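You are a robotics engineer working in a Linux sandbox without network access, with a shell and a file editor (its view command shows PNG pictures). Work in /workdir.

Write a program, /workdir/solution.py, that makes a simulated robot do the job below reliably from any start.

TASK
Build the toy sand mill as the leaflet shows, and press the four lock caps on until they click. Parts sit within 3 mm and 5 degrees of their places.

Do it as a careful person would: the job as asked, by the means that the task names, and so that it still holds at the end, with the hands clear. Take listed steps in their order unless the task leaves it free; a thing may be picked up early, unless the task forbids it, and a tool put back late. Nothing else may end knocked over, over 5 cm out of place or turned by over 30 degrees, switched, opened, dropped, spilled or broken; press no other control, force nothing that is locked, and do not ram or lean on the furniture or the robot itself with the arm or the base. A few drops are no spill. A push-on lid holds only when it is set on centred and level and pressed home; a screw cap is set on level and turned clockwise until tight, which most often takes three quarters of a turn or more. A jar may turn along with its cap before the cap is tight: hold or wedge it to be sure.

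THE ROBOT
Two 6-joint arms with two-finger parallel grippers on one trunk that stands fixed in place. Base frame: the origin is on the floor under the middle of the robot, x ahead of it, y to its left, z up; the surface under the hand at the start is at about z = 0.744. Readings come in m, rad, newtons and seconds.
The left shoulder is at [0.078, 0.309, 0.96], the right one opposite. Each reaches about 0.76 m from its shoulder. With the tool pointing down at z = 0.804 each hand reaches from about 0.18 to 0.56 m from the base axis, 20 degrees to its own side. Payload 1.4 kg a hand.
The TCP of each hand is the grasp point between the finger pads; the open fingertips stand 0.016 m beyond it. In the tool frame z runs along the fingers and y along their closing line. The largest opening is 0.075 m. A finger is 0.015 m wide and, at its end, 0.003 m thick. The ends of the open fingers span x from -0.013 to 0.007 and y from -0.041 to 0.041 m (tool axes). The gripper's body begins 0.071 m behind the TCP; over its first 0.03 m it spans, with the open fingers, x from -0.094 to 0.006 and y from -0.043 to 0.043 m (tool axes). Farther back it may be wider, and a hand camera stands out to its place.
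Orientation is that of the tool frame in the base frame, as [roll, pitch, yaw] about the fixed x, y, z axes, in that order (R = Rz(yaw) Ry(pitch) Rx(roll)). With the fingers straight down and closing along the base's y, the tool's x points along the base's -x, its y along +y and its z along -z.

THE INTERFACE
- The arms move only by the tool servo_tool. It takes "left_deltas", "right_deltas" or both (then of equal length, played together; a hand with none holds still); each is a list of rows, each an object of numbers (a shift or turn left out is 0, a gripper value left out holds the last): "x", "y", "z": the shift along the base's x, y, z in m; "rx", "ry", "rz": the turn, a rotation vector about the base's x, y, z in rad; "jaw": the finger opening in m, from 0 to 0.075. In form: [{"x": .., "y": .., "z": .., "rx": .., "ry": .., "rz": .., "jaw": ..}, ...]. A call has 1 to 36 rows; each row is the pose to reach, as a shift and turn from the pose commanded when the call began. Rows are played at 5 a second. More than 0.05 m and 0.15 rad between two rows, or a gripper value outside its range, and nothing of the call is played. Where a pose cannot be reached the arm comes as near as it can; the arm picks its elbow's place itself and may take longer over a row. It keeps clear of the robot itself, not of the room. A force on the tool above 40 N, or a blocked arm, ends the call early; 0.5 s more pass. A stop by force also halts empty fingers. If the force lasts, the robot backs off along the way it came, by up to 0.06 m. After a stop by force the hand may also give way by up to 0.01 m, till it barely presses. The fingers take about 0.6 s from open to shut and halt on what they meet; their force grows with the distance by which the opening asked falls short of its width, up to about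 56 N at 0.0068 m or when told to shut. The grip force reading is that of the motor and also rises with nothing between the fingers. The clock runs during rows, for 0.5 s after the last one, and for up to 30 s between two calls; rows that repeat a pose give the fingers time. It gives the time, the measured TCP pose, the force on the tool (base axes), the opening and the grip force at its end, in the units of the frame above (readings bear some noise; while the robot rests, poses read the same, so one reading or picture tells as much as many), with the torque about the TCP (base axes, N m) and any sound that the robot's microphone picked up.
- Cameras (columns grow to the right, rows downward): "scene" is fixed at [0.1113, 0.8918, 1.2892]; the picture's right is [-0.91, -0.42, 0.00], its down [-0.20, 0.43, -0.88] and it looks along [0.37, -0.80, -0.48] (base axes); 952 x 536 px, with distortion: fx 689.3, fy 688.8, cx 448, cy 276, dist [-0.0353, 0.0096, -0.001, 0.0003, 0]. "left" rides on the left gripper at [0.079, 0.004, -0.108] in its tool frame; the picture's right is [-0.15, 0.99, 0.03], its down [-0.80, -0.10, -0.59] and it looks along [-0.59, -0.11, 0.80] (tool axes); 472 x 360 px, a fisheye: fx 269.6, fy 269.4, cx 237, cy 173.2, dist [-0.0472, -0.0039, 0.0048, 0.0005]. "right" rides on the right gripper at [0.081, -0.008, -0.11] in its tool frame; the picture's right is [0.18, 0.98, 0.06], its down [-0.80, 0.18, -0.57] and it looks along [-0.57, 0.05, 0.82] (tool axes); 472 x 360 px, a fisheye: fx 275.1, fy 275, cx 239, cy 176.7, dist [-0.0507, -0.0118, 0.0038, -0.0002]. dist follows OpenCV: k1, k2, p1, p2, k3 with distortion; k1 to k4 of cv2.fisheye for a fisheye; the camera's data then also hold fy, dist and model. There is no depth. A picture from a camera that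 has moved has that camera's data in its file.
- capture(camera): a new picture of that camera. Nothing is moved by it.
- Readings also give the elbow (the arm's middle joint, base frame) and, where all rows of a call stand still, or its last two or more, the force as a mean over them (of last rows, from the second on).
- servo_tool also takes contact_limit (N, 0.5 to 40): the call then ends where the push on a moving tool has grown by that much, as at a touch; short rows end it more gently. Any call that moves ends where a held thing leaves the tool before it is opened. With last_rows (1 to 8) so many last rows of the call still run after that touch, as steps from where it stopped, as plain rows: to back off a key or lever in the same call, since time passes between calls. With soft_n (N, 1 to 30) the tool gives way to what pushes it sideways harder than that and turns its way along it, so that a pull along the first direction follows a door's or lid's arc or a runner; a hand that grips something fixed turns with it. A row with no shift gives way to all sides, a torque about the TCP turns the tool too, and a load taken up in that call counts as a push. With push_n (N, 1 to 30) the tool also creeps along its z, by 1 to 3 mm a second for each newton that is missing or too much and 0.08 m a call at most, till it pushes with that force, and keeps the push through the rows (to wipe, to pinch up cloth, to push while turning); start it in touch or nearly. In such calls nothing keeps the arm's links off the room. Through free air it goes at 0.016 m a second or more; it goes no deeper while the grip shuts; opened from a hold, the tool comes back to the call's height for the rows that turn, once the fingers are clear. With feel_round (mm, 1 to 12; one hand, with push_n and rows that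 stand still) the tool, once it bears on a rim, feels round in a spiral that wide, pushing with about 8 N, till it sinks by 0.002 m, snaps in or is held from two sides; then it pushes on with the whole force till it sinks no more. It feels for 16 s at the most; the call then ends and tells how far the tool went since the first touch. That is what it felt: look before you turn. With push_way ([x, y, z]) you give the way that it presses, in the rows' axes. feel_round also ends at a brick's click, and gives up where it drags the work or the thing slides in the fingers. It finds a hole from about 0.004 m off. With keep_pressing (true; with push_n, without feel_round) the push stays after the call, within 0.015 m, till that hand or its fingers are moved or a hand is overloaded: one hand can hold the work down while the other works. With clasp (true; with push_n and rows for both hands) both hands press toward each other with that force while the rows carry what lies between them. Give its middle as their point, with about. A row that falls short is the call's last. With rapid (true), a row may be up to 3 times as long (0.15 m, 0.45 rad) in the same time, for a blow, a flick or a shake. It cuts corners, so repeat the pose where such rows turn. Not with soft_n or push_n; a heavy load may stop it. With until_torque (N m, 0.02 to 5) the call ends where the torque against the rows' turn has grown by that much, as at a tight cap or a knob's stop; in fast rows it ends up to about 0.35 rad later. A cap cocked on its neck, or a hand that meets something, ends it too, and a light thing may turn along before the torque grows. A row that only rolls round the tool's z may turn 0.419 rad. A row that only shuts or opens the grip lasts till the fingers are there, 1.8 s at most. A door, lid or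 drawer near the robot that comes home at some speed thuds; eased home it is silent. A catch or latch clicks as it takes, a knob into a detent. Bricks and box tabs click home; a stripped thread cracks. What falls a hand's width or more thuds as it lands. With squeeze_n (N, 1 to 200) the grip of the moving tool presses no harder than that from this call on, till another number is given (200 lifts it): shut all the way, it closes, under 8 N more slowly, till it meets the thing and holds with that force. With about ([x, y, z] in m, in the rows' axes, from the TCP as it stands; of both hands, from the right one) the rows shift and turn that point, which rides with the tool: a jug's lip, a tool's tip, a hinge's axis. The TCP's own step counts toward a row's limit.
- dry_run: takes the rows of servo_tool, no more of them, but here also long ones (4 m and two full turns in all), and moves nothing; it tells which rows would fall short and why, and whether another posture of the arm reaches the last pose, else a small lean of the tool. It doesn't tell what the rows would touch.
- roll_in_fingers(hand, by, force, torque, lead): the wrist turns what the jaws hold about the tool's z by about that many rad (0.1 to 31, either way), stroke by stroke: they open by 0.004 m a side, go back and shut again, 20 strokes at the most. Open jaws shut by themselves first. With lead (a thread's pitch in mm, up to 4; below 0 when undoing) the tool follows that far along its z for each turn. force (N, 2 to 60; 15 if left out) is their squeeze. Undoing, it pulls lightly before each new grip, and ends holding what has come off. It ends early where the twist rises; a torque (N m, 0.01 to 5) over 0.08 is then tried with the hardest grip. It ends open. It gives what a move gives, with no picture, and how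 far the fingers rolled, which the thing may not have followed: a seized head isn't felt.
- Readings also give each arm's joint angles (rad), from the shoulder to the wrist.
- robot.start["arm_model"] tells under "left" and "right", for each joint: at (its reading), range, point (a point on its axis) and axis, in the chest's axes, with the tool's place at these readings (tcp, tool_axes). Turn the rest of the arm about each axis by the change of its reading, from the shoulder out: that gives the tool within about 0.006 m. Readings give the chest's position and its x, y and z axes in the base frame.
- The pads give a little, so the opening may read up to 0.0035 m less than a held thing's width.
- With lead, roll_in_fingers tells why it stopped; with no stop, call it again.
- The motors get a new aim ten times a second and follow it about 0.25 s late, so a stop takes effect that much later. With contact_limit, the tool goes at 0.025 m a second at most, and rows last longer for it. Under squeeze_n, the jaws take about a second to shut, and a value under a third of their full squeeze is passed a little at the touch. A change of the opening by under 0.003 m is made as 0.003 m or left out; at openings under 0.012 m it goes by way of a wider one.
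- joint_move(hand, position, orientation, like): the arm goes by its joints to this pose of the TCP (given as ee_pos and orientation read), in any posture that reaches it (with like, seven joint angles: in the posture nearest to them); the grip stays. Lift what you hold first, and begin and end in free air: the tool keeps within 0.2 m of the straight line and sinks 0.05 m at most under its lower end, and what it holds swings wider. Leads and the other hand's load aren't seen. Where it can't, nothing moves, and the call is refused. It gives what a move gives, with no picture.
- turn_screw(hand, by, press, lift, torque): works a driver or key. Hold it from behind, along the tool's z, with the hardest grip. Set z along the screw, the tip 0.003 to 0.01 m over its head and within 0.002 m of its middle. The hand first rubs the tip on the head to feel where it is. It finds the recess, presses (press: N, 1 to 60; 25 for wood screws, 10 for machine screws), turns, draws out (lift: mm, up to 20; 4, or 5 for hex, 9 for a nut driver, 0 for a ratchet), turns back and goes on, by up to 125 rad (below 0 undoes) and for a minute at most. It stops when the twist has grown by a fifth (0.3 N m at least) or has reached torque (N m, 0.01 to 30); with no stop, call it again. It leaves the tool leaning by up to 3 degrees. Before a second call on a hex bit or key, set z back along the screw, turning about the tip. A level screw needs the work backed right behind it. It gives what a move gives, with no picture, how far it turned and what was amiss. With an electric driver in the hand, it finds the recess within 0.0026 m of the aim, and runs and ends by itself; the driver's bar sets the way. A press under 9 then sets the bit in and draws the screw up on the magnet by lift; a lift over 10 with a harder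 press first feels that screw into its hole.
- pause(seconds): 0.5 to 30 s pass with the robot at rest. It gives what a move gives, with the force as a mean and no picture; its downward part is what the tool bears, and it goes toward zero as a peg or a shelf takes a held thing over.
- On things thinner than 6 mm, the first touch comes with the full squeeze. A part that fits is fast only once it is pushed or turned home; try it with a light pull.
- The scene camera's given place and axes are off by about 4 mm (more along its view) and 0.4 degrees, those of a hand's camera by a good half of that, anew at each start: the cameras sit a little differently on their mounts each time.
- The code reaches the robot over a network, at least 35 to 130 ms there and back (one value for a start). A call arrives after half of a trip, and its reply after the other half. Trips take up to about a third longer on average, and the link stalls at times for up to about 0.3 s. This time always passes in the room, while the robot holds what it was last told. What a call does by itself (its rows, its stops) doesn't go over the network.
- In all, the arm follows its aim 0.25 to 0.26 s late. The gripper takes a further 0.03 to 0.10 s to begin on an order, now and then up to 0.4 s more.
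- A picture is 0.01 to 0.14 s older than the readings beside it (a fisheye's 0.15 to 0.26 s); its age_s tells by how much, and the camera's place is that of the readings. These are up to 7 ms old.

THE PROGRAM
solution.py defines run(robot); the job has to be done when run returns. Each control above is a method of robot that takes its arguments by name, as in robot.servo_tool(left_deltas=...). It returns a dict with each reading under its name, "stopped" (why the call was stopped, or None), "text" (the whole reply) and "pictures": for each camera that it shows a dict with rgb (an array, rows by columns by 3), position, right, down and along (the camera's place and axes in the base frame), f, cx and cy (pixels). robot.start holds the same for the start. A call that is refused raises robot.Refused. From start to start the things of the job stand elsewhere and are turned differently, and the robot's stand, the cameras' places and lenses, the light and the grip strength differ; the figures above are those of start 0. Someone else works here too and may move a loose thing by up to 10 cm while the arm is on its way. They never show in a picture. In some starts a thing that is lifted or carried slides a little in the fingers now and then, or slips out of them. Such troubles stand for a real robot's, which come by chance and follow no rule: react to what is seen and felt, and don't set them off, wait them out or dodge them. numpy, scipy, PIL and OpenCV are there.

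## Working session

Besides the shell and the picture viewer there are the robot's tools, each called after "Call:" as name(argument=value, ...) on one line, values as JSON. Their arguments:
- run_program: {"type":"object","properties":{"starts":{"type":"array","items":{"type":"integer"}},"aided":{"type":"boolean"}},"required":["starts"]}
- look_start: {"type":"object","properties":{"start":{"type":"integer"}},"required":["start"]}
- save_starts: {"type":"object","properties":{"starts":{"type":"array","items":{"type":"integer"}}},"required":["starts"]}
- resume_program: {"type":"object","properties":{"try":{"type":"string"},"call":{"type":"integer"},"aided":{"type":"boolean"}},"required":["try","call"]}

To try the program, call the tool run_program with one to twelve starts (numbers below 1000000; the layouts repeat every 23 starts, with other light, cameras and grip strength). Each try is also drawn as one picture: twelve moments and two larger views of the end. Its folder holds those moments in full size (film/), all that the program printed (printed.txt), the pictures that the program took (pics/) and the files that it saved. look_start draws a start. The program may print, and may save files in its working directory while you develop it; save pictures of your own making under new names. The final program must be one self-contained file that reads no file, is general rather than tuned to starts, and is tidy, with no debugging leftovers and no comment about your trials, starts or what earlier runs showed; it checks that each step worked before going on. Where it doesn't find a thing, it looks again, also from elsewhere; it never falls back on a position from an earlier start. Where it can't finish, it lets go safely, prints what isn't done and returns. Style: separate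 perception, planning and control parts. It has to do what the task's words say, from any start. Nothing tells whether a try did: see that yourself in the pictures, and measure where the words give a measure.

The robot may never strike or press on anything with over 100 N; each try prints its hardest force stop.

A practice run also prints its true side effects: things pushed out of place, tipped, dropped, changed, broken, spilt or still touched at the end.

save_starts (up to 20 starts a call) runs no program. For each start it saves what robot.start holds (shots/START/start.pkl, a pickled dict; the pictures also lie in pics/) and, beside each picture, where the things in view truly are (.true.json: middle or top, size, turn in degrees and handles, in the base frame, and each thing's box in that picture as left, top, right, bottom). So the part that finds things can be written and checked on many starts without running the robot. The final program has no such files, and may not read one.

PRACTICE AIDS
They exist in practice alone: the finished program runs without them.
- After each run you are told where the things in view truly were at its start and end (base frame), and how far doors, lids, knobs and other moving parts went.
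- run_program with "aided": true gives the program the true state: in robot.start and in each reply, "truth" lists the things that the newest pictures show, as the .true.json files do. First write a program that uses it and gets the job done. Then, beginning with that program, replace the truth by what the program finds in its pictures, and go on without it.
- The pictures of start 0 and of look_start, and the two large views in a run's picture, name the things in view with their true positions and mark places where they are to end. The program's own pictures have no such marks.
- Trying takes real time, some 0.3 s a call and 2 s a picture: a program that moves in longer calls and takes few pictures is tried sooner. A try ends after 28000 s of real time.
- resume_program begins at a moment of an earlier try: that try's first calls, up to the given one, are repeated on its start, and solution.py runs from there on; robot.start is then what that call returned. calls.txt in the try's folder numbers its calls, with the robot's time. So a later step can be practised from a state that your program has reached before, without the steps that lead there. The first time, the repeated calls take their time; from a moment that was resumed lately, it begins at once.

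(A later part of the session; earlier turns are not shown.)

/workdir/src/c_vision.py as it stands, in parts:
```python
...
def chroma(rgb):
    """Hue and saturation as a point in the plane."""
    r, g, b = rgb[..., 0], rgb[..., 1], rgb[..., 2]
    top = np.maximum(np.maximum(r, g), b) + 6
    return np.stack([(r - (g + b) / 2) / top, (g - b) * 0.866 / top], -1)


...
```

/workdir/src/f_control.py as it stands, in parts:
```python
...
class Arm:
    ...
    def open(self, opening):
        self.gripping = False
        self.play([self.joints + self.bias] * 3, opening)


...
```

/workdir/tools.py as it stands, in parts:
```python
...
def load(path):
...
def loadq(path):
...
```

View /workdir/v/a.jpg

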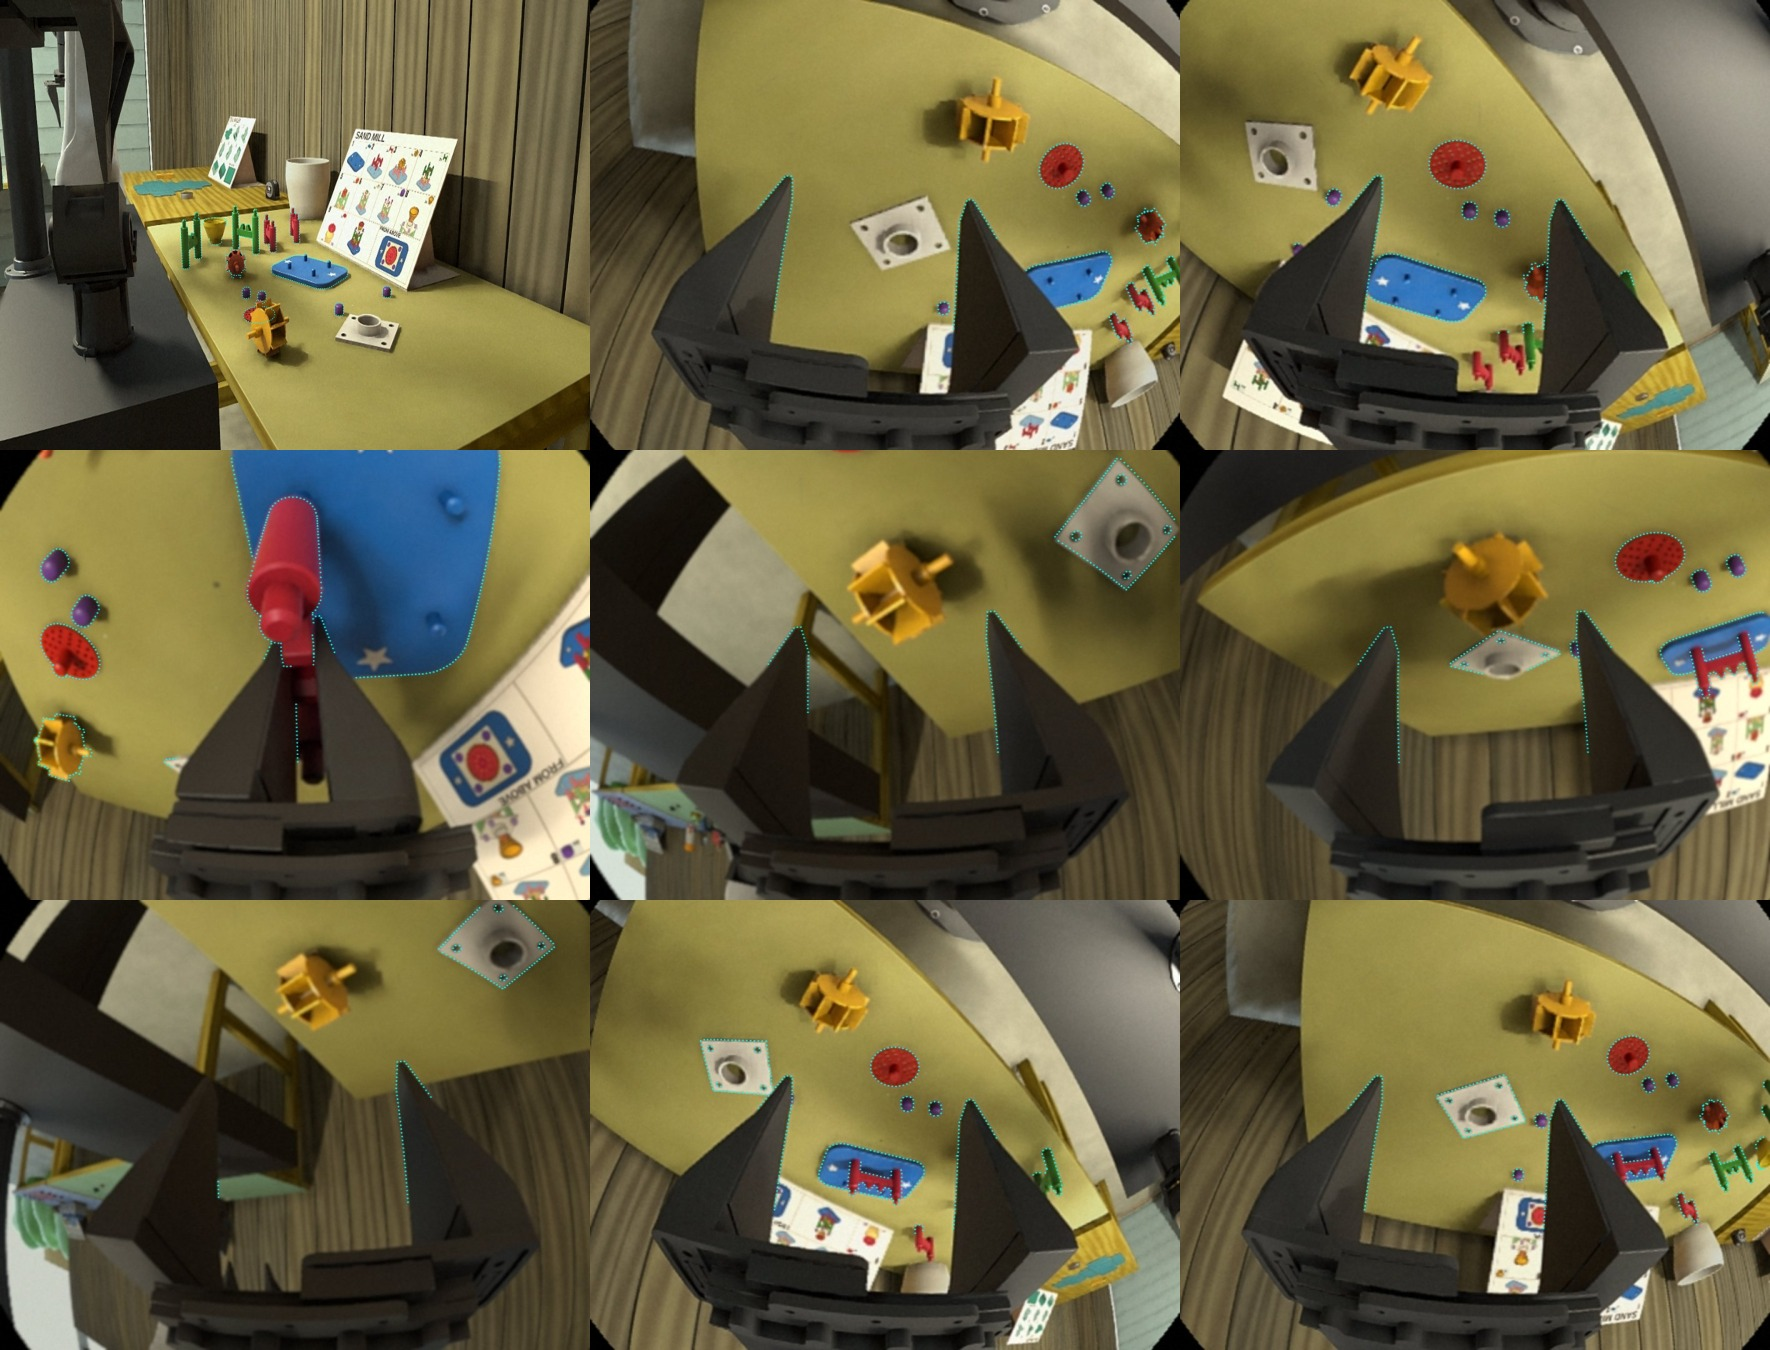

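```bash
cd /workdir && ls shots | wc -l && ls shots | sort -n | tr '\n' ' ' && ls shots/0 shots/0/pics && python3 - <<'EOF'
from lib import *
L=loadq('runs/024_start163/log.pkl')
n=0
for name,kw,o in L[:26]:
    for c,p in o['pictures'].items():
        rgb=cv2.imdecode(p['rgb'],1).astype(float);ch=chroma(rgb)
        m=(rgb.max(2)>100)&(np.linalg.norm(ch,axis=2)>.3)
        print(c,np.median(ch[m],0).round(2),np.median(rgb[m],0),m.mean().round(2))
EOF
grep -n "table\b" src/c_vision.py src/d_world.py | grep -v "self.table.guess\|table_height"; sed -n '/^class Outline/,$p' src/c_vision.py
```

```text
39
0 1 2 3 4 5 6 7 8 9 10 11 12 13 14 15 16 17 18 19 20 21 22 23 24 25 27 28 30 34 36 37 38 39 40 46 57 62 80 shots/0:
pics
start.pkl

shots/0/pics:
000_left.json
000_left.png
000_left.true.json
000_right.json
000_right.png
000_right.true.json
000_scene.json
000_scene.png
000_scene.true.json
scene [0.27 0.35] [152. 141.  79.] 0.38
right [0.28 0.36] [174. 160.  84.] 0.36
left [0.3  0.38] [156. 141.  73.] 0.58
left [0.29 0.38] [168. 153.  79.] 0.55
left [0.3  0.38] [142. 127.  66.] 0.37
left [0.3  0.38] [133. 118.  64.] 0.37
left [0.3  0.37] [136. 119.  69.] 0.43
left [0.29 0.36] [147. 129.  69.] 0.51
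right [0.29 0.37] [151. 139.  72.] 0.48
right [0.29 0.37] [145. 133.  69.] 0.42
right [0.28 0.36] [134. 123.  71.] 0.47
right [0.29 0.37] [126. 115.  64.] 0.36
right [0.29 0.38] [142. 131.  69.] 0.28
scene [0.26 0.35] [147. 137.  78.] 0.43
scene [0.26 0.35] [144. 133.  76.] 0.42
src/c_vision.py:9:# Range of hue in degrees, the chroma that a paint departs toward from the table top's, and by how much.
src/c_vision.py:23:def likeness(colours, paint, table):
src/c_vision.py:24:    """How much chroma values look like a paint rather than like the table, from 0 to 1."""
src/c_vision.py:26:        way = -unit(table + [0.05, 0.04])
src/c_vision.py:27:        near = np.clip((0.24 - np.linalg.norm(colours - (table + 0.18 * way), axis=-1)) / 0.08, 0, 1)
src/c_vision.py:28:        return near * np.clip(((colours - table) @ way - 0.05) / 0.06, 0, 1)
src/c_vision.py:32:    strength = (colours - table) @ unit(toward - table) / contrast
src/c_vision.py:49:        self.table = USUAL_TABLE
src/c_vision.py:98:        """The chroma of the table top around a spot on it, or None if too little of it shows."""
src/c_vision.py:257:                value = likeness(chroma(some), paint, picture.table)
src/c_vision.py:302:            like = likeness(colours, paint, picture.table).astype(np.float32)
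src/d_world.py:130:    """A part of the kit. Its holder is None on the table, a hand's name, or the part that it sits on.
src/d_world.py:160:        gain = likeness(chroma(picture.sample(pixels[None])[0]), PAINT[part.kind], picture.table) - 0.5
src/d_world.py:186:        self.table = Node(self, pose([0, 0, 0.742]), [0, 0, 0.008, 0, 0, 0])
src/d_world.py:247:        """This pose, lowered or raised until the part touches the table."""
src/d_world.py:251:        """Take the part to rest on the table, turned like this pose."""
src/d_world.py:270:        """The part is somewhere on the table, likely near the spot under its last place."""
src/d_world.py:300:    def learn_table(self, picture):
src/d_world.py:301:        """Each camera's idea of the table's colour comes from around the base."""
src/d_world.py:306:        picture.table = np.median(tints or [USUAL_TABLE], 0)
src/d_world.py:312:        self.learn_table(picture)
src/d_world.py:478:# Perception: finding parts on the table
src/d_world.py:509:        maps = {paint: likeness(colours, paint, picture.table) for paint in COLOURS}
src/d_world.py:511:        maps["white"] = likeness(colours, "white", picture.table) * np.clip((rgb.min(2) - 60) / 30, 0, 1) * clear
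src/d_world.py:512:        maps["table"] = maps["none"] * (np.linalg.norm(colours - picture.table, axis=-1) < 0.085) * (rgb.max(2) > 55)
src/d_world.py:531:    def bare_table(self, spots):
src/d_world.py:532:        """Whether the pictures show the table top at these spots (x, y)."""
src/d_world.py:534:        return table > 0.6 * bare + 0.2
src/d_world.py:537:        """Spots (x, y), each with how far it lies within what looks like table top, and how far within the area
src/d_world.py:538:        that the parts span, where there surely is table."""
src/d_world.py:541:        top = self.bare_table(spots)
src/d_world.py:550:        """Separate places on the table where something of this kind's paint shows at this height."""
src/d_world.py:558:        around = self.bare_table((spots[:, None, :2] + circle(radius + 0.012, 12)).reshape(-1, 2))
src/d_world.py:640:        """Matches of a part that rests on the table with this lean, until one has a large enough share."""
src/d_world.py:688:    votes = lambda points: sum(silhouette.votes(points) for silhouette in silhouettes) - 2.0 * (points[:, 2] < table)
src/d_world.py:689:    spots = world.middle(part) * [1, 1, 0] + rng.uniform([-0.13, -0.13, table], [0.13, 0.13, table + 0.24], (200000, 3))
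class Outline:
    """Points on the visible outlines of some bodies, each with its outward direction in the picture."""

    def __init__(self, picture, bodies, wanted, spacing=3.0):
        rows = [(np.zeros(0, int), np.zeros(0)) + (np.zeros((0, 3)),) * 4]
        for index in wanted:
            kind, T, scale = bodies[index]
            for local, ahead, wall in self.trace(picture, SHAPES[kind], T, scale, spacing):
                rows.append((np.full(len(local), index), np.full(len(local), wall), local,
                             *(apply(T, p * scale) for p in (local, ahead, local - max(wall, 0) / 2 * EZ))))
        self.body, wall, self.local, self.point, ahead, below = (np.concatenate(c) for c in zip(*rows))
        self.pixel, self.is_mark = picture.project(self.point), wall >= 0
        along = unit(picture.project(ahead) - self.pixel)
        self.normal = np.c_[along[:, 1], -along[:, 0]]
        # Where a mark's wall shows, the light decides whether its top or its foot makes the edge.
        self.vague = np.maximum(((picture.project(below) - self.pixel) * self.normal).sum(1), 0)
        walled = self.vague > 0
        self.local[walled, 2] -= wall[walled] / 2
        self.point[walled], self.pixel[walled] = below[walled], picture.project(below[walled])
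        self.keep(picture.inside(self.pixel, 4) & (self.point[:, 2] > 0.01))
        self.keep(self.visible(picture, bodies))

    @staticmethod
    def trace(picture, shape, T, scale, spacing):
        centre = apply(T, shape.centre * scale)
        size = 1.2 * shape.radius / np.linalg.norm(centre) * picture.focal[0]
        if not picture.inside(picture.project(centre[None]), -size)[0]:
            return
        eye = -T[:3, :3].T @ T[:3, 3] / scale
        for loop, wall in loops(shape, eye):
            loop = np.concatenate([loop, loop[:1]])
            length = np.linalg.norm(np.diff(unit(loop - eye), axis=0), axis=1) * picture.focal[0] + 1e-9
            ends = np.cumsum(length)
            count = max(int(ends[-1] / spacing), 4)
            at = (np.arange(count) + 0.5) * ends[-1] / count
            k = np.searchsorted(ends, at)
            pace = (loop[k + 1] - loop[k]) / length[k, None]
            local = loop[k + 1] - pace * (ends[k] - at)[:, None]
            yield local, local + 0.05 * pace, wall

    def visible(self, picture, bodies):
        """Which points are neither hidden nor in front of something of the same colour."""
        offsets = np.array([-3.0, -0.8, 1.0, 3.0])
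        probes = self.pixel + self.normal * offsets[:, None, None]
        which, depth = (a.reshape(4, -1) for a in first_hits(bodies, picture.rays(probes.reshape(-1, 2))))
        paints = np.array([PAINT.get(b[0], "dark").replace("orange", "red") for b in bodies] + [""])
        distance = np.linalg.norm(self.point, axis=1)
        own = (which[1] == self.body) & ((which[0] == self.body) | (depth[0] > distance))
        clear = ((paints[which[2:]] != paints[self.body]) & (depth[2:] > distance - 0.006)).all(0)
        on_face = (depth > distance - 0.002 - 4 * np.abs(offsets[:, None]) * distance / picture.focal[0]).all(0)
        on_tip = (paints[self.body] != "dark") | (self.local[:, 2] > np.where(self.local[:, 0] < -0.01, -0.02, -0.008))
        return own & on_tip & np.where(self.is_mark, on_face, clear)

    def keep(self, mask):
        for name, value in list(vars(self).items()):
            setattr(self, name, value[mask])

    def profiles(self, picture, offsets):
        spots = self.pixel[:, None] + self.normal[:, None] * offsets[..., None]
        along = np.c_[-self.normal[:, 1], self.normal[:, 0]][:, None] * 0.6
        return (picture.sample(spots + along) + picture.sample(spots - along)) / 2

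    def seek(self, picture, bodies, reach):
        """Find each point's edge within its reach (pixels): its weight, and the plane of sight that holds it."""
        self.weight, self.plane = np.zeros(0), np.zeros((0, 3))
        if not len(self.body):
            return
        paints = np.array([PAINT.get(b[0], "dark") for b in bodies])[self.body]
        rough, clearness = self.colour_step(picture, paints, reach + self.vague)
        found, steepness = self.steepest(picture, rough, (paints != "dark") & (paints != "white"))
        edge = self.pixel + self.normal * found[:, None]
        self.weight = np.clip((clearness - 0.2) / 0.3, 0, 1) * np.clip(steepness / 6, 0, 1) * picture.inside(edge)
        beside = edge + np.c_[-self.normal[:, 1], self.normal[:, 0]] * 0.5
        self.plane = unit(np.cross(picture.rays(beside), picture.rays(edge)))
        self.plane *= picture.focal[0] / np.linalg.norm(self.point, axis=1, keepdims=True)

    def colour_step(self, picture, paints, reach):
        """Where along each normal the body's colour ends, and how clearly."""
        half = int(math.ceil(reach.max()))
        offsets = np.arange(-half - 3.0, half + 4.0)
        rgb = self.profiles(picture, offsets[None])
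        like = np.zeros(rgb.shape[:2])
        for paint in np.unique(paints):
            some = rgb[paints == paint]
            if paint == "dark":
                light = some.max(2)
                value = np.clip(1.5 - (light - np.minimum(light.min(1, keepdims=True), 100)) / 35, 0, 1)
            else:
                value = likeness(chroma(some), paint, picture.table)
            if paint == "white":
                light = np.log(some.min(2) + 8)
                brightest = ndimage.maximum_filter1d(light * (value > 0.5), 9, axis=1)
                value *= np.clip(1.15 + (light - brightest) / 0.35, 0, 1)
            like[paints == paint] = value
        steps = ndimage.correlate1d(like, np.array([1, 1, 1, 0, -1, -1, -1]) / 3, axis=1)[:, 3:-3]
        share = offsets[3:-3] / reach[:, None]
        best = (steps * (1 - 0.5 * share ** 2) - 9 * (np.abs(share) > 1)).argmax(1)
        return offsets[3:-3][best], steps[np.arange(len(best)), best]

    def steepest(self, picture, rough, coloured):
        """The edge to a fraction of a pixel. On coloured bodies, mere shading counts for little."""
        offsets = np.arange(-8, 9) * 0.5
        rgb = self.profiles(picture, rough[:, None] + offsets)
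        own = rgb[:, 2:5].mean(1)
        change, shade = rgb[:, -5:-2].mean(1) - own, unit(own)
        change -= 0.75 * coloured[:, None] * shade * (change * shade).sum(1, keepdims=True)
        signal = np.einsum("nkc,nc->nk", rgb, unit(change))
        slope = signal[:, 2:] - signal[:, :-2]
        window = slope[:, 3:-3].argmax(1)[:, None] + np.arange(7)
        slope = np.take_along_axis(slope, window, 1)
        mass = np.maximum(slope - 0.4 * slope[:, 3:4], 0) + 1e-6
        return rough + (mass * offsets[1:-1][window]).sum(1) / mass.sum(1), slope[:, 3]

    def equations(self, index, T, scale, swell, spread):
        """One body's residuals in pixels, their slopes by its twist, scale and swell, their weights for a robust
        fit with this spread, and how well each point is matched."""
        own = self.body == index
        arm = self.local[own] @ T[:3, :3].T
        point, plane = arm * scale + T[:3, 3], self.plane[own]
        slopes = np.c_[plane, np.cross(point, plane), (plane * arm).sum(1), np.ones(len(point))]
        residual, vague = (plane * point).sum(1) + swell, self.vague[own]
        weight = self.weight[own] / (spread ** 2 + residual ** 2 + (3 * vague) ** 2)
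        return residual, slopes, weight, self.weight[own] * (np.abs(residual) < 2.2 * spread + vague)

    def common_shift(self, picture, bodies, reach):
        """Seek the edges at the one shift of the whole picture that puts the outlines best on their colours.
        Gives its length."""
        paints = np.array([PAINT.get(b[0], "dark") for b in bodies])[self.body]
        colours = chroma(cv2.blur(picture.rgb, (5, 5)).astype(np.float32))
        steps = np.arange(-reach, reach + 1, 2.5)
        shifts = np.stack(np.meshgrid(steps, steps), -1).reshape(-1, 1, 2)
        score = -4 * (shifts[:, 0] ** 2).sum(1) / reach ** 2
        for paint in set(paints) & set(COLOURS):
            like = likeness(colours, paint, picture.table).astype(np.float32)
            for sign in (1, -1):
                spots = (self.pixel - sign * 3.5 * self.normal)[paints == paint] + shifts
                score += sign * cv2.remap(like, spots.astype(np.float32), None, cv2.INTER_NEAREST,
                                          borderMode=cv2.BORDER_REPLICATE).sum(1)
        self.pixel = self.pixel + shifts[score.argmax()] * (paints != "dark")[:, None]
        return np.linalg.norm(shifts[score.argmax()])
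```

Call:
save_starts(starts=[163,1001,1002,1003,1004,1005,1006,1007,1008,1009,1010,1011,1012,1013,1014,1015,1016,1017,1018,1019])

```text
shots/163: start.pkl, pics/000_scene.true.json, pics/000_right.true.json, pics/000_left.true.json
shots/1001: start.pkl, pics/000_scene.true.json, pics/000_right.true.json, pics/000_left.true.json
shots/1002: start.pkl, pics/000_scene.true.json, pics/000_right.true.json, pics/000_left.true.json
shots/1003: start.pkl, pics/000_scene.true.json, pics/000_right.true.json, pics/000_left.true.json
shots/1004: start.pkl, pics/000_scene.true.json, pics/000_right.true.json, pics/000_left.true.json
shots/1005: start.pkl, pics/000_scene.true.json, pics/000_right.true.json, pics/000_left.true.json
shots/1006: start.pkl, pics/000_scene.true.json, pics/000_right.true.json, pics/000_left.true.json
shots/1007: start.pkl, pics/000_scene.true.json, pics/000_right.true.json, pics/000_left.true.json
shots/1008: start.pkl, pics/000_scene.true.json, pics/000_right.true.json, pics/000_left.true.json
shots/1009: start.pkl, pics/000_scene.true.json, pics/000_right.true.json, pics/000_left.true.json
shots/1010: start.pkl, pics/000_scene.true.json, pics/000_right.true.json, pics/000_left.true.json
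shots/1011: start.pkl, pics/000_scene.true.json, pics/000_right.true.json, pics/000_left.true.json
shots/1012: start.pkl, pics/000_scene.true.json, pics/000_right.true.json, pics/000_left.true.json
shots/1013: start.pkl, pics/000_scene.true.json, pics/000_right.true.json, pics/000_left.true.json
shots/1014: start.pkl, pics/000_scene.true.json, pics/000_right.true.json, pics/000_left.true.json
shots/1015: start.pkl, pics/000_scene.true.json, pics/000_right.true.json, pics/000_left.true.json
shots/1016: start.pkl, pics/000_scene.true.json, pics/000_right.true.json, pics/000_left.true.json
shots/1017: start.pkl, pics/000_scene.true.json, pics/000_right.true.json, pics/000_left.true.json
shots/1018: start.pkl, pics/000_scene.true.json, pics/000_right.true.json, pics/000_left.true.json
shots/1019: start.pkl, pics/000_scene.true.json, pics/000_right.true.json, pics/000_left.true.json
```

Call:
save_starts(starts=[1020,1021,1022,1023,1024,1025,1026,1027,1028,1029,1030,1031,1032,1033,1034,1035,1036,1037,1038,1039])

```text
shots/1020: start.pkl, pics/000_scene.true.json, pics/000_right.true.json, pics/000_left.true.json
shots/1021: start.pkl, pics/000_scene.true.json, pics/000_right.true.json, pics/000_left.true.json
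shots/1022: start.pkl, pics/000_scene.true.json, pics/000_right.true.json, pics/000_left.true.json
shots/1023: start.pkl, pics/000_scene.true.json, pics/000_right.true.json, pics/000_left.true.json
shots/1024: start.pkl, pics/000_scene.true.json, pics/000_right.true.json, pics/000_left.true.json
shots/1025: start.pkl, pics/000_scene.true.json, pics/000_right.true.json, pics/000_left.true.json
shots/1026: start.pkl, pics/000_scene.true.json, pics/000_right.true.json, pics/000_left.true.json
shots/1027: start.pkl, pics/000_scene.true.json, pics/000_right.true.json, pics/000_left.true.json
shots/1028: start.pkl, pics/000_scene.true.json, pics/000_right.true.json, pics/000_left.true.json
shots/1029: start.pkl, pics/000_scene.true.json, pics/000_right.true.json, pics/000_left.true.json
shots/1030: start.pkl, pics/000_scene.true.json, pics/000_right.true.json, pics/000_left.true.json
shots/1031: start.pkl, pics/000_scene.true.json, pics/000_right.true.json, pics/000_left.true.json
shots/1032: start.pkl, pics/000_scene.true.json, pics/000_right.true.json, pics/000_left.true.json
shots/1033: start.pkl, pics/000_scene.true.json, pics/000_right.true.json, pics/000_left.true.json
shots/1034: start.pkl, pics/000_scene.true.json, pics/000_right.true.json, pics/000_left.true.json
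shots/1035: start.pkl, pics/000_scene.true.json, pics/000_right.true.json, pics/000_left.true.json
shots/1036: start.pkl, pics/000_scene.true.json, pics/000_right.true.json, pics/000_left.true.json
shots/1037: start.pkl, pics/000_scene.true.json, pics/000_right.true.json, pics/000_left.true.json
shots/1038: start.pkl, pics/000_scene.true.json, pics/000_right.true.json, pics/000_left.true.json
shots/1039: start.pkl, pics/000_scene.true.json, pics/000_right.true.json, pics/000_left.true.json
```

Call:
save_starts(starts=[1040,1041,1042,1043,1044,1045,1046,1047,1048,1049,1050,1051,1052,1053,1054,1055,1056,1057,1058,1059])

```text
shots/1040: start.pkl, pics/000_scene.true.json, pics/000_right.true.json, pics/000_left.true.json
shots/1041: start.pkl, pics/000_scene.true.json, pics/000_right.true.json, pics/000_left.true.json
shots/1042: start.pkl, pics/000_scene.true.json, pics/000_right.true.json, pics/000_left.true.json
shots/1043: start.pkl, pics/000_scene.true.json, pics/000_right.true.json, pics/000_left.true.json
shots/1044: start.pkl, pics/000_scene.true.json, pics/000_right.true.json, pics/000_left.true.json
shots/1045: start.pkl, pics/000_scene.true.json, pics/000_right.true.json, pics/000_left.true.json
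shots/1046: start.pkl, pics/000_scene.true.json, pics/000_right.true.json, pics/000_left.true.json
shots/1047: start.pkl, pics/000_scene.true.json, pics/000_right.true.json, pics/000_left.true.json
shots/1048: start.pkl, pics/000_scene.true.json, pics/000_right.true.json, pics/000_left.true.json
shots/1049: start.pkl, pics/000_scene.true.json, pics/000_right.true.json, pics/000_left.true.json
shots/1050: start.pkl, pics/000_scene.true.json, pics/000_right.true.json, pics/000_left.true.json
shots/1051: start.pkl, pics/000_scene.true.json, pics/000_right.true.json, pics/000_left.true.json
shots/1052: start.pkl, pics/000_scene.true.json, pics/000_right.true.json, pics/000_left.true.json
shots/1053: start.pkl, pics/000_scene.true.json, pics/000_right.true.json, pics/000_left.true.json
shots/1054: start.pkl, pics/000_scene.true.json, pics/000_right.true.json, pics/000_left.true.json
shots/1055: start.pkl, pics/000_scene.true.json, pics/000_right.true.json, pics/000_left.true.json
shots/1056: start.pkl, pics/000_scene.true.json, pics/000_right.true.json, pics/000_left.true.json
shots/1057: start.pkl, pics/000_scene.true.json, pics/000_right.true.json, pics/000_left.true.json
shots/1058: start.pkl, pics/000_scene.true.json, pics/000_right.true.json, pics/000_left.true.json
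shots/1059: start.pkl, pics/000_scene.true.json, pics/000_right.true.json, pics/000_left.true.json
```

Call:
save_starts(starts=[1060,1061,1062,1063,1064,1065,1066,1067,1068,1069,1070,1071,1072,1073,1074,1075,1076,1077,1078,1079])

```text
shots/1060: start.pkl, pics/000_scene.true.json, pics/000_right.true.json, pics/000_left.true.json
shots/1061: start.pkl, pics/000_scene.true.json, pics/000_right.true.json, pics/000_left.true.json
shots/1062: start.pkl, pics/000_scene.true.json, pics/000_right.true.json, pics/000_left.true.json
shots/1063: start.pkl, pics/000_scene.true.json, pics/000_right.true.json, pics/000_left.true.json
shots/1064: start.pkl, pics/000_scene.true.json, pics/000_right.true.json, pics/000_left.true.json
shots/1065: start.pkl, pics/000_scene.true.json, pics/000_right.true.json, pics/000_left.true.json
shots/1066: start.pkl, pics/000_scene.true.json, pics/000_right.true.json, pics/000_left.true.json
shots/1067: start.pkl, pics/000_scene.true.json, pics/000_right.true.json, pics/000_left.true.json
shots/1068: start.pkl, pics/000_scene.true.json, pics/000_right.true.json, pics/000_left.true.json
shots/1069: start.pkl, pics/000_scene.true.json, pics/000_right.true.json, pics/000_left.true.json
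shots/1070: start.pkl, pics/000_scene.true.json, pics/000_right.true.json, pics/000_left.true.json
shots/1071: start.pkl, pics/000_scene.true.json, pics/000_right.true.json, pics/000_left.true.json
shots/1072: start.pkl, pics/000_scene.true.json, pics/000_right.true.json, pics/000_left.true.json
shots/1073: start.pkl, pics/000_scene.true.json, pics/000_right.true.json, pics/000_left.true.json
shots/1074: start.pkl, pics/000_scene.true.json, pics/000_right.true.json, pics/000_left.true.json
shots/1075: start.pkl, pics/000_scene.true.json, pics/000_right.true.json, pics/000_left.true.json
shots/1076: start.pkl, pics/000_scene.true.json, pics/000_right.true.json, pics/000_left.true.json
shots/1077: start.pkl, pics/000_scene.true.json, pics/000_right.true.json, pics/000_left.true.json
shots/1078: start.pkl, pics/000_scene.true.json, pics/000_right.true.json, pics/000_left.true.json
shots/1079: start.pkl, pics/000_scene.true.json, pics/000_right.true.json, pics/000_left.true.json
```

Call:
save_starts(starts=[1080,1081,1082,1083,1084,1085,1086,1087,1088,1089,1090,1091,1092,1093,1094,1095,1096,1097,1098,1099])

```text
shots/1080: start.pkl, pics/000_scene.true.json, pics/000_right.true.json, pics/000_left.true.json
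shots/1081: start.pkl, pics/000_scene.true.json, pics/000_right.true.json, pics/000_left.true.json
shots/1082: start.pkl, pics/000_scene.true.json, pics/000_right.true.json, pics/000_left.true.json
shots/1083: start.pkl, pics/000_scene.true.json, pics/000_right.true.json, pics/000_left.true.json
shots/1084: start.pkl, pics/000_scene.true.json, pics/000_right.true.json, pics/000_left.true.json
shots/1085: start.pkl, pics/000_scene.true.json, pics/000_right.true.json, pics/000_left.true.json
shots/1086: start.pkl, pics/000_scene.true.json, pics/000_right.true.json, pics/000_left.true.json
shots/1087: start.pkl, pics/000_scene.true.json, pics/000_right.true.json, pics/000_left.true.json
shots/1088: start.pkl, pics/000_scene.true.json, pics/000_right.true.json, pics/000_left.true.json
shots/1089: start.pkl, pics/000_scene.true.json, pics/000_right.true.json, pics/000_left.true.json
shots/1090: start.pkl, pics/000_scene.true.json, pics/000_right.true.json, pics/000_left.true.json
shots/1091: start.pkl, pics/000_scene.true.json, pics/000_right.true.json, pics/000_left.true.json
shots/1092: start.pkl, pics/000_scene.true.json, pics/000_right.true.json, pics/000_left.true.json
shots/1093: start.pkl, pics/000_scene.true.json, pics/000_right.true.json, pics/000_left.true.json
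shots/1094: start.pkl, pics/000_scene.true.json, pics/000_right.true.json, pics/000_left.true.json
shots/1095: start.pkl, pics/000_scene.true.json, pics/000_right.true.json, pics/000_left.true.json
shots/1096: start.pkl, pics/000_scene.true.json, pics/000_right.true.json, pics/000_left.true.json
shots/1097: start.pkl, pics/000_scene.true.json, pics/000_right.true.json, pics/000_left.true.json
shots/1098: start.pkl, pics/000_scene.true.json, pics/000_right.true.json, pics/000_left.true.json
shots/1099: start.pkl, pics/000_scene.true.json, pics/000_right.true.json, pics/000_left.true.json
```

Call:
save_starts(starts=[1100,1101,1102,1103,1104,1105,1106,1107,1108,1109,1110,1111,1112,1113,1114,1115,1116,1117,1118,1119])

```text
shots/1100: start.pkl, pics/000_scene.true.json, pics/000_right.true.json, pics/000_left.true.json
shots/1101: start.pkl, pics/000_scene.true.json, pics/000_right.true.json, pics/000_left.true.json
shots/1102: start.pkl, pics/000_scene.true.json, pics/000_right.true.json, pics/000_left.true.json
shots/1103: start.pkl, pics/000_scene.true.json, pics/000_right.true.json, pics/000_left.true.json
shots/1104: start.pkl, pics/000_scene.true.json, pics/000_right.true.json, pics/000_left.true.json
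shots/1105: start.pkl, pics/000_scene.true.json, pics/000_right.true.json, pics/000_left.true.json
shots/1106: start.pkl, pics/000_scene.true.json, pics/000_right.true.json, pics/000_left.true.json
shots/1107: start.pkl, pics/000_scene.true.json, pics/000_right.true.json, pics/000_left.true.json
shots/1108: start.pkl, pics/000_scene.true.json, pics/000_right.true.json, pics/000_left.true.json
shots/1109: start.pkl, pics/000_scene.true.json, pics/000_right.true.json, pics/000_left.true.json
shots/1110: start.pkl, pics/000_scene.true.json, pics/000_right.true.json, pics/000_left.true.json
shots/1111: start.pkl, pics/000_scene.true.json, pics/000_right.true.json, pics/000_left.true.json
shots/1112: start.pkl, pics/000_scene.true.json, pics/000_right.true.json, pics/000_left.true.json
shots/1113: start.pkl, pics/000_scene.true.json, pics/000_right.true.json, pics/000_left.true.json
shots/1114: start.pkl, pics/000_scene.true.json, pics/000_right.true.json, pics/000_left.true.json
shots/1115: start.pkl, pics/000_scene.true.json, pics/000_right.true.json, pics/000_left.true.json
shots/1116: start.pkl, pics/000_scene.true.json, pics/000_right.true.json, pics/000_left.true.json
shots/1117: start.pkl, pics/000_scene.true.json, pics/000_right.true.json, pics/000_left.true.json
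shots/1118: start.pkl, pics/000_scene.true.json, pics/000_right.true.json, pics/000_left.true.json
shots/1119: start.pkl, pics/000_scene.true.json, pics/000_right.true.json, pics/000_left.true.json
```

Call:
save_starts(starts=[1120,1121,1122,1123,1124,1125,1126,1127,1128,1129,1130,1131,1132,1133,1134,1135,1136,1137,1138,1139])

```text
shots/1120: start.pkl, pics/000_scene.true.json, pics/000_right.true.json, pics/000_left.true.json
shots/1121: start.pkl, pics/000_scene.true.json, pics/000_right.true.json, pics/000_left.true.json
shots/1122: start.pkl, pics/000_scene.true.json, pics/000_right.true.json, pics/000_left.true.json
shots/1123: start.pkl, pics/000_scene.true.json, pics/000_right.true.json, pics/000_left.true.json
shots/1124: start.pkl, pics/000_scene.true.json, pics/000_right.true.json, pics/000_left.true.json
shots/1125: start.pkl, pics/000_scene.true.json, pics/000_right.true.json, pics/000_left.true.json
shots/1126: start.pkl, pics/000_scene.true.json, pics/000_right.true.json, pics/000_left.true.json
shots/1127: start.pkl, pics/000_scene.true.json, pics/000_right.true.json, pics/000_left.true.json
shots/1128: start.pkl, pics/000_scene.true.json, pics/000_right.true.json, pics/000_left.true.json
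shots/1129: start.pkl, pics/000_scene.true.json, pics/000_right.true.json, pics/000_left.true.json
shots/1130: start.pkl, pics/000_scene.true.json, pics/000_right.true.json, pics/000_left.true.json
shots/1131: start.pkl, pics/000_scene.true.json, pics/000_right.true.json, pics/000_left.true.json
shots/1132: start.pkl, pics/000_scene.true.json, pics/000_right.true.json, pics/000_left.true.json
shots/1133: start.pkl, pics/000_scene.true.json, pics/000_right.true.json, pics/000_left.true.json
shots/1134: start.pkl, pics/000_scene.true.json, pics/000_right.true.json, pics/000_left.true.json
shots/1135: start.pkl, pics/000_scene.true.json, pics/000_right.true.json, pics/000_left.true.json
shots/1136: start.pkl, pics/000_scene.true.json, pics/000_right.true.json, pics/000_left.true.json
shots/1137: start.pkl, pics/000_scene.true.json, pics/000_right.true.json, pics/000_left.true.json
shots/1138: start.pkl, pics/000_scene.true.json, pics/000_right.true.json, pics/000_left.true.json
shots/1139: start.pkl, pics/000_scene.true.json, pics/000_right.true.json, pics/000_left.true.json
```

Call:
save_starts(starts=[1140,1141,1142,1143,1144,1145,1146,1147,1148,1149,1150,1151,1152,1153,1154,1155,1156,1157,1158,1159])

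```text
shots/1140: start.pkl, pics/000_scene.true.json, pics/000_right.true.json, pics/000_left.true.json
shots/1141: start.pkl, pics/000_scene.true.json, pics/000_right.true.json, pics/000_left.true.json
shots/1142: start.pkl, pics/000_scene.true.json, pics/000_right.true.json, pics/000_left.true.json
shots/1143: start.pkl, pics/000_scene.true.json, pics/000_right.true.json, pics/000_left.true.json
shots/1144: start.pkl, pics/000_scene.true.json, pics/000_right.true.json, pics/000_left.true.json
shots/1145: start.pkl, pics/000_scene.true.json, pics/000_right.true.json, pics/000_left.true.json
shots/1146: start.pkl, pics/000_scene.true.json, pics/000_right.true.json, pics/000_left.true.json
shots/1147: start.pkl, pics/000_scene.true.json, pics/000_right.true.json, pics/000_left.true.json
shots/1148: start.pkl, pics/000_scene.true.json, pics/000_right.true.json, pics/000_left.true.json
shots/1149: start.pkl, pics/000_scene.true.json, pics/000_right.true.json, pics/000_left.true.json
shots/1150: start.pkl, pics/000_scene.true.json, pics/000_right.true.json, pics/000_left.true.json
shots/1151: start.pkl, pics/000_scene.true.json, pics/000_right.true.json, pics/000_left.true.json
shots/1152: start.pkl, pics/000_scene.true.json, pics/000_right.true.json, pics/000_left.true.json
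shots/1153: start.pkl, pics/000_scene.true.json, pics/000_right.true.json, pics/000_left.true.json
shots/1154: start.pkl, pics/000_scene.true.json, pics/000_right.true.json, pics/000_left.true.json
shots/1155: start.pkl, pics/000_scene.true.json, pics/000_right.true.json, pics/000_left.true.json
shots/1156: start.pkl, pics/000_scene.true.json, pics/000_right.true.json, pics/000_left.true.json
shots/1157: start.pkl, pics/000_scene.true.json, pics/000_right.true.json, pics/000_left.true.json
shots/1158: start.pkl, pics/000_scene.true.json, pics/000_right.true.json, pics/000_left.true.json
shots/1159: start.pkl, pics/000_scene.true.json, pics/000_right.true.json, pics/000_left.true.json
```

```bash
cd /workdir
python3 -c "
import json;d=json.load(open('shots/163/pics/000_scene.true.json'));print(str(d)[:900])"; sed -n '/^class Finder/,/def hot_spots/p' src/d_world.py
```

```text
{'time_s': 0.0, 'things': [{'name': 'mill base', 'centre': [0.564, 0.124, 0.748], 'size': [0.185, 0.129, 0.025], 'yaw': -64.0, 'tilt': 0, 'foot_top_z': [0.736, 0.761], 'box': [438, 302, 561, 344]}, {'name': 'short side frame', 'centre': [0.552, 0.365, 0.771], 'size': [0.097, 0.019, 0.07], 'yaw': 81.0, 'tilt': 0, 'foot_top_z': [0.736, 0.806], 'box': [426, 255, 445, 301]}, {'name': 'short side frame', 'centre': [0.658, 0.406, 0.771], 'size': [0.097, 0.019, 0.07], 'yaw': -107.0, 'tilt': 0, 'foot_top_z': [0.736, 0.806], 'box': [468, 247, 483, 290]}, {'name': 'big paddle wheel', 'centre': [0.331, -0.16, 0.771], 'size': [0.069, 0.092, 0.069], 'yaw': -75.0, 'tilt': 0, 'foot_top_z': [0.736, 0.805], 'box': [397, 355, 467, 427]}, {'name': 'tall side frame', 'centre': [0.473, 0.367, 0.785], 'size': [0.097, 0.019, 0.099], 'yaw': -59.0, 'tilt': 0, 'foot_top_z': [0.736, 0.835], 'box': [374, 245, 418, 
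class Finder:
    """Looks for parts that aren't known yet in pictures whose cameras' poses are."""

    ON_TABLE, ANYHOW = [0, 1, 5], [0, 1, 2, 3, 4, 5]

    def __init__(self, world, pictures, least_edges=18):
        self.world, self.pictures, self.least_edges = world, pictures, least_edges
        self.likes, self.robot_bodies = [], []
        now = world.postures
        for picture in pictures:
            world.postures = picture.postures
            robot = [body for body in world.bodies(world.view(picture)[1]) if body[0] not in KIT]
            self.robot_bodies.append(robot)
            self.likes.append(self.colour_maps(picture, robot))
        world.postures = now

    @staticmethod
    def colour_maps(picture, robot):
        """At half size: how much each pixel looks like each paint, and how much like none."""
        size = (picture.width // 2, picture.height // 2)
        rgb = cv2.resize(picture.rgb, size, interpolation=cv2.INTER_AREA).astype(np.float32)
        pixels = np.stack(np.meshgrid(np.arange(1.5, picture.width, 4), np.arange(1.5, picture.height, 4)), -1)
        hidden = (first_hits(robot, picture.rays(pixels.reshape(-1, 2)))[0] >= 0).reshape(pixels.shape[:2])
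        clear = cv2.resize((picture.inside(pixels, 0) & ~hidden).astype(np.float32), size) > 0.9
        colours = chroma(rgb)
        maps = {paint: likeness(colours, paint, picture.table) for paint in COLOURS}
        maps["none"] = (1 - np.max(list(maps.values()), axis=0)) * clear
        maps["white"] = likeness(colours, "white", picture.table) * np.clip((rgb.min(2) - 60) / 30, 0, 1) * clear
        maps["table"] = maps["none"] * (np.linalg.norm(colours - picture.table, axis=-1) < 0.085) * (rgb.max(2) > 55)
        return {name: (255 * value).astype(np.uint8) for name, value in maps.items()}

    def votes(self, points, names):
        """For points in the room, the sums of some colour maps over the pictures."""
        total = np.zeros((len(names), len(points)))
        for picture, maps in zip(self.pictures, self.likes):
            pixels = picture.locate(points)
            seen = np.flatnonzero(picture.inside(pixels, 1))
            u, v = ((pixels[seen] + 0.5) / 2).astype(int).T
            total[:, seen] += np.array([maps[name][v, u] for name in names]) / 255
        return total

    def support(self, points, paint):
        """From -1.5 to 1: whether the pictures agree that there is something of this paint at the points."""
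        own, bare = self.votes(points, (paint, "none"))
        bare = np.maximum(bare - own, 0) if paint == "white" else bare
        return (own - 1.5 * bare) / (own + bare + 0.7)

    def bare_table(self, spots):
        """Whether the pictures show the table top at these spots (x, y)."""
        table, bare = self.votes(level(spots, self.world.table_height), ("table", "none"))
        return table > 0.6 * bare + 0.2

    def table_top(self):
        """Spots (x, y), each with how far it lies within what looks like table top, and how far within the area
        that the parts span, where there surely is table."""
        x, y = np.meshgrid(np.arange(0.17, 0.8, 0.015), np.arange(-0.8, 0.8, 0.015))
        spots = np.c_[x.ravel(), y.ravel()]
        top = self.bare_table(spots)
        for height in (0.005, 0.04):
            top |= self.taken(level(spots, self.world.table_height + height), 0.02)
        inland = ndimage.distance_transform_edt(ndimage.binary_closing(top.reshape(x.shape), np.ones((3, 3)))) * 0.015
        sides = ConvexHull(np.vstack([apply(T, part.shape.corners)[:, :2] for part, T in self.world.scene()])).equations
        within = -(spots @ sides[:, :2].T + sides[:, 2]).max(1).reshape(x.shape)
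        return np.dstack([x, y, inland - 0.015, within])[::2, ::2].reshape(-1, 4)

    def hot_spots(self, kind, height):
```

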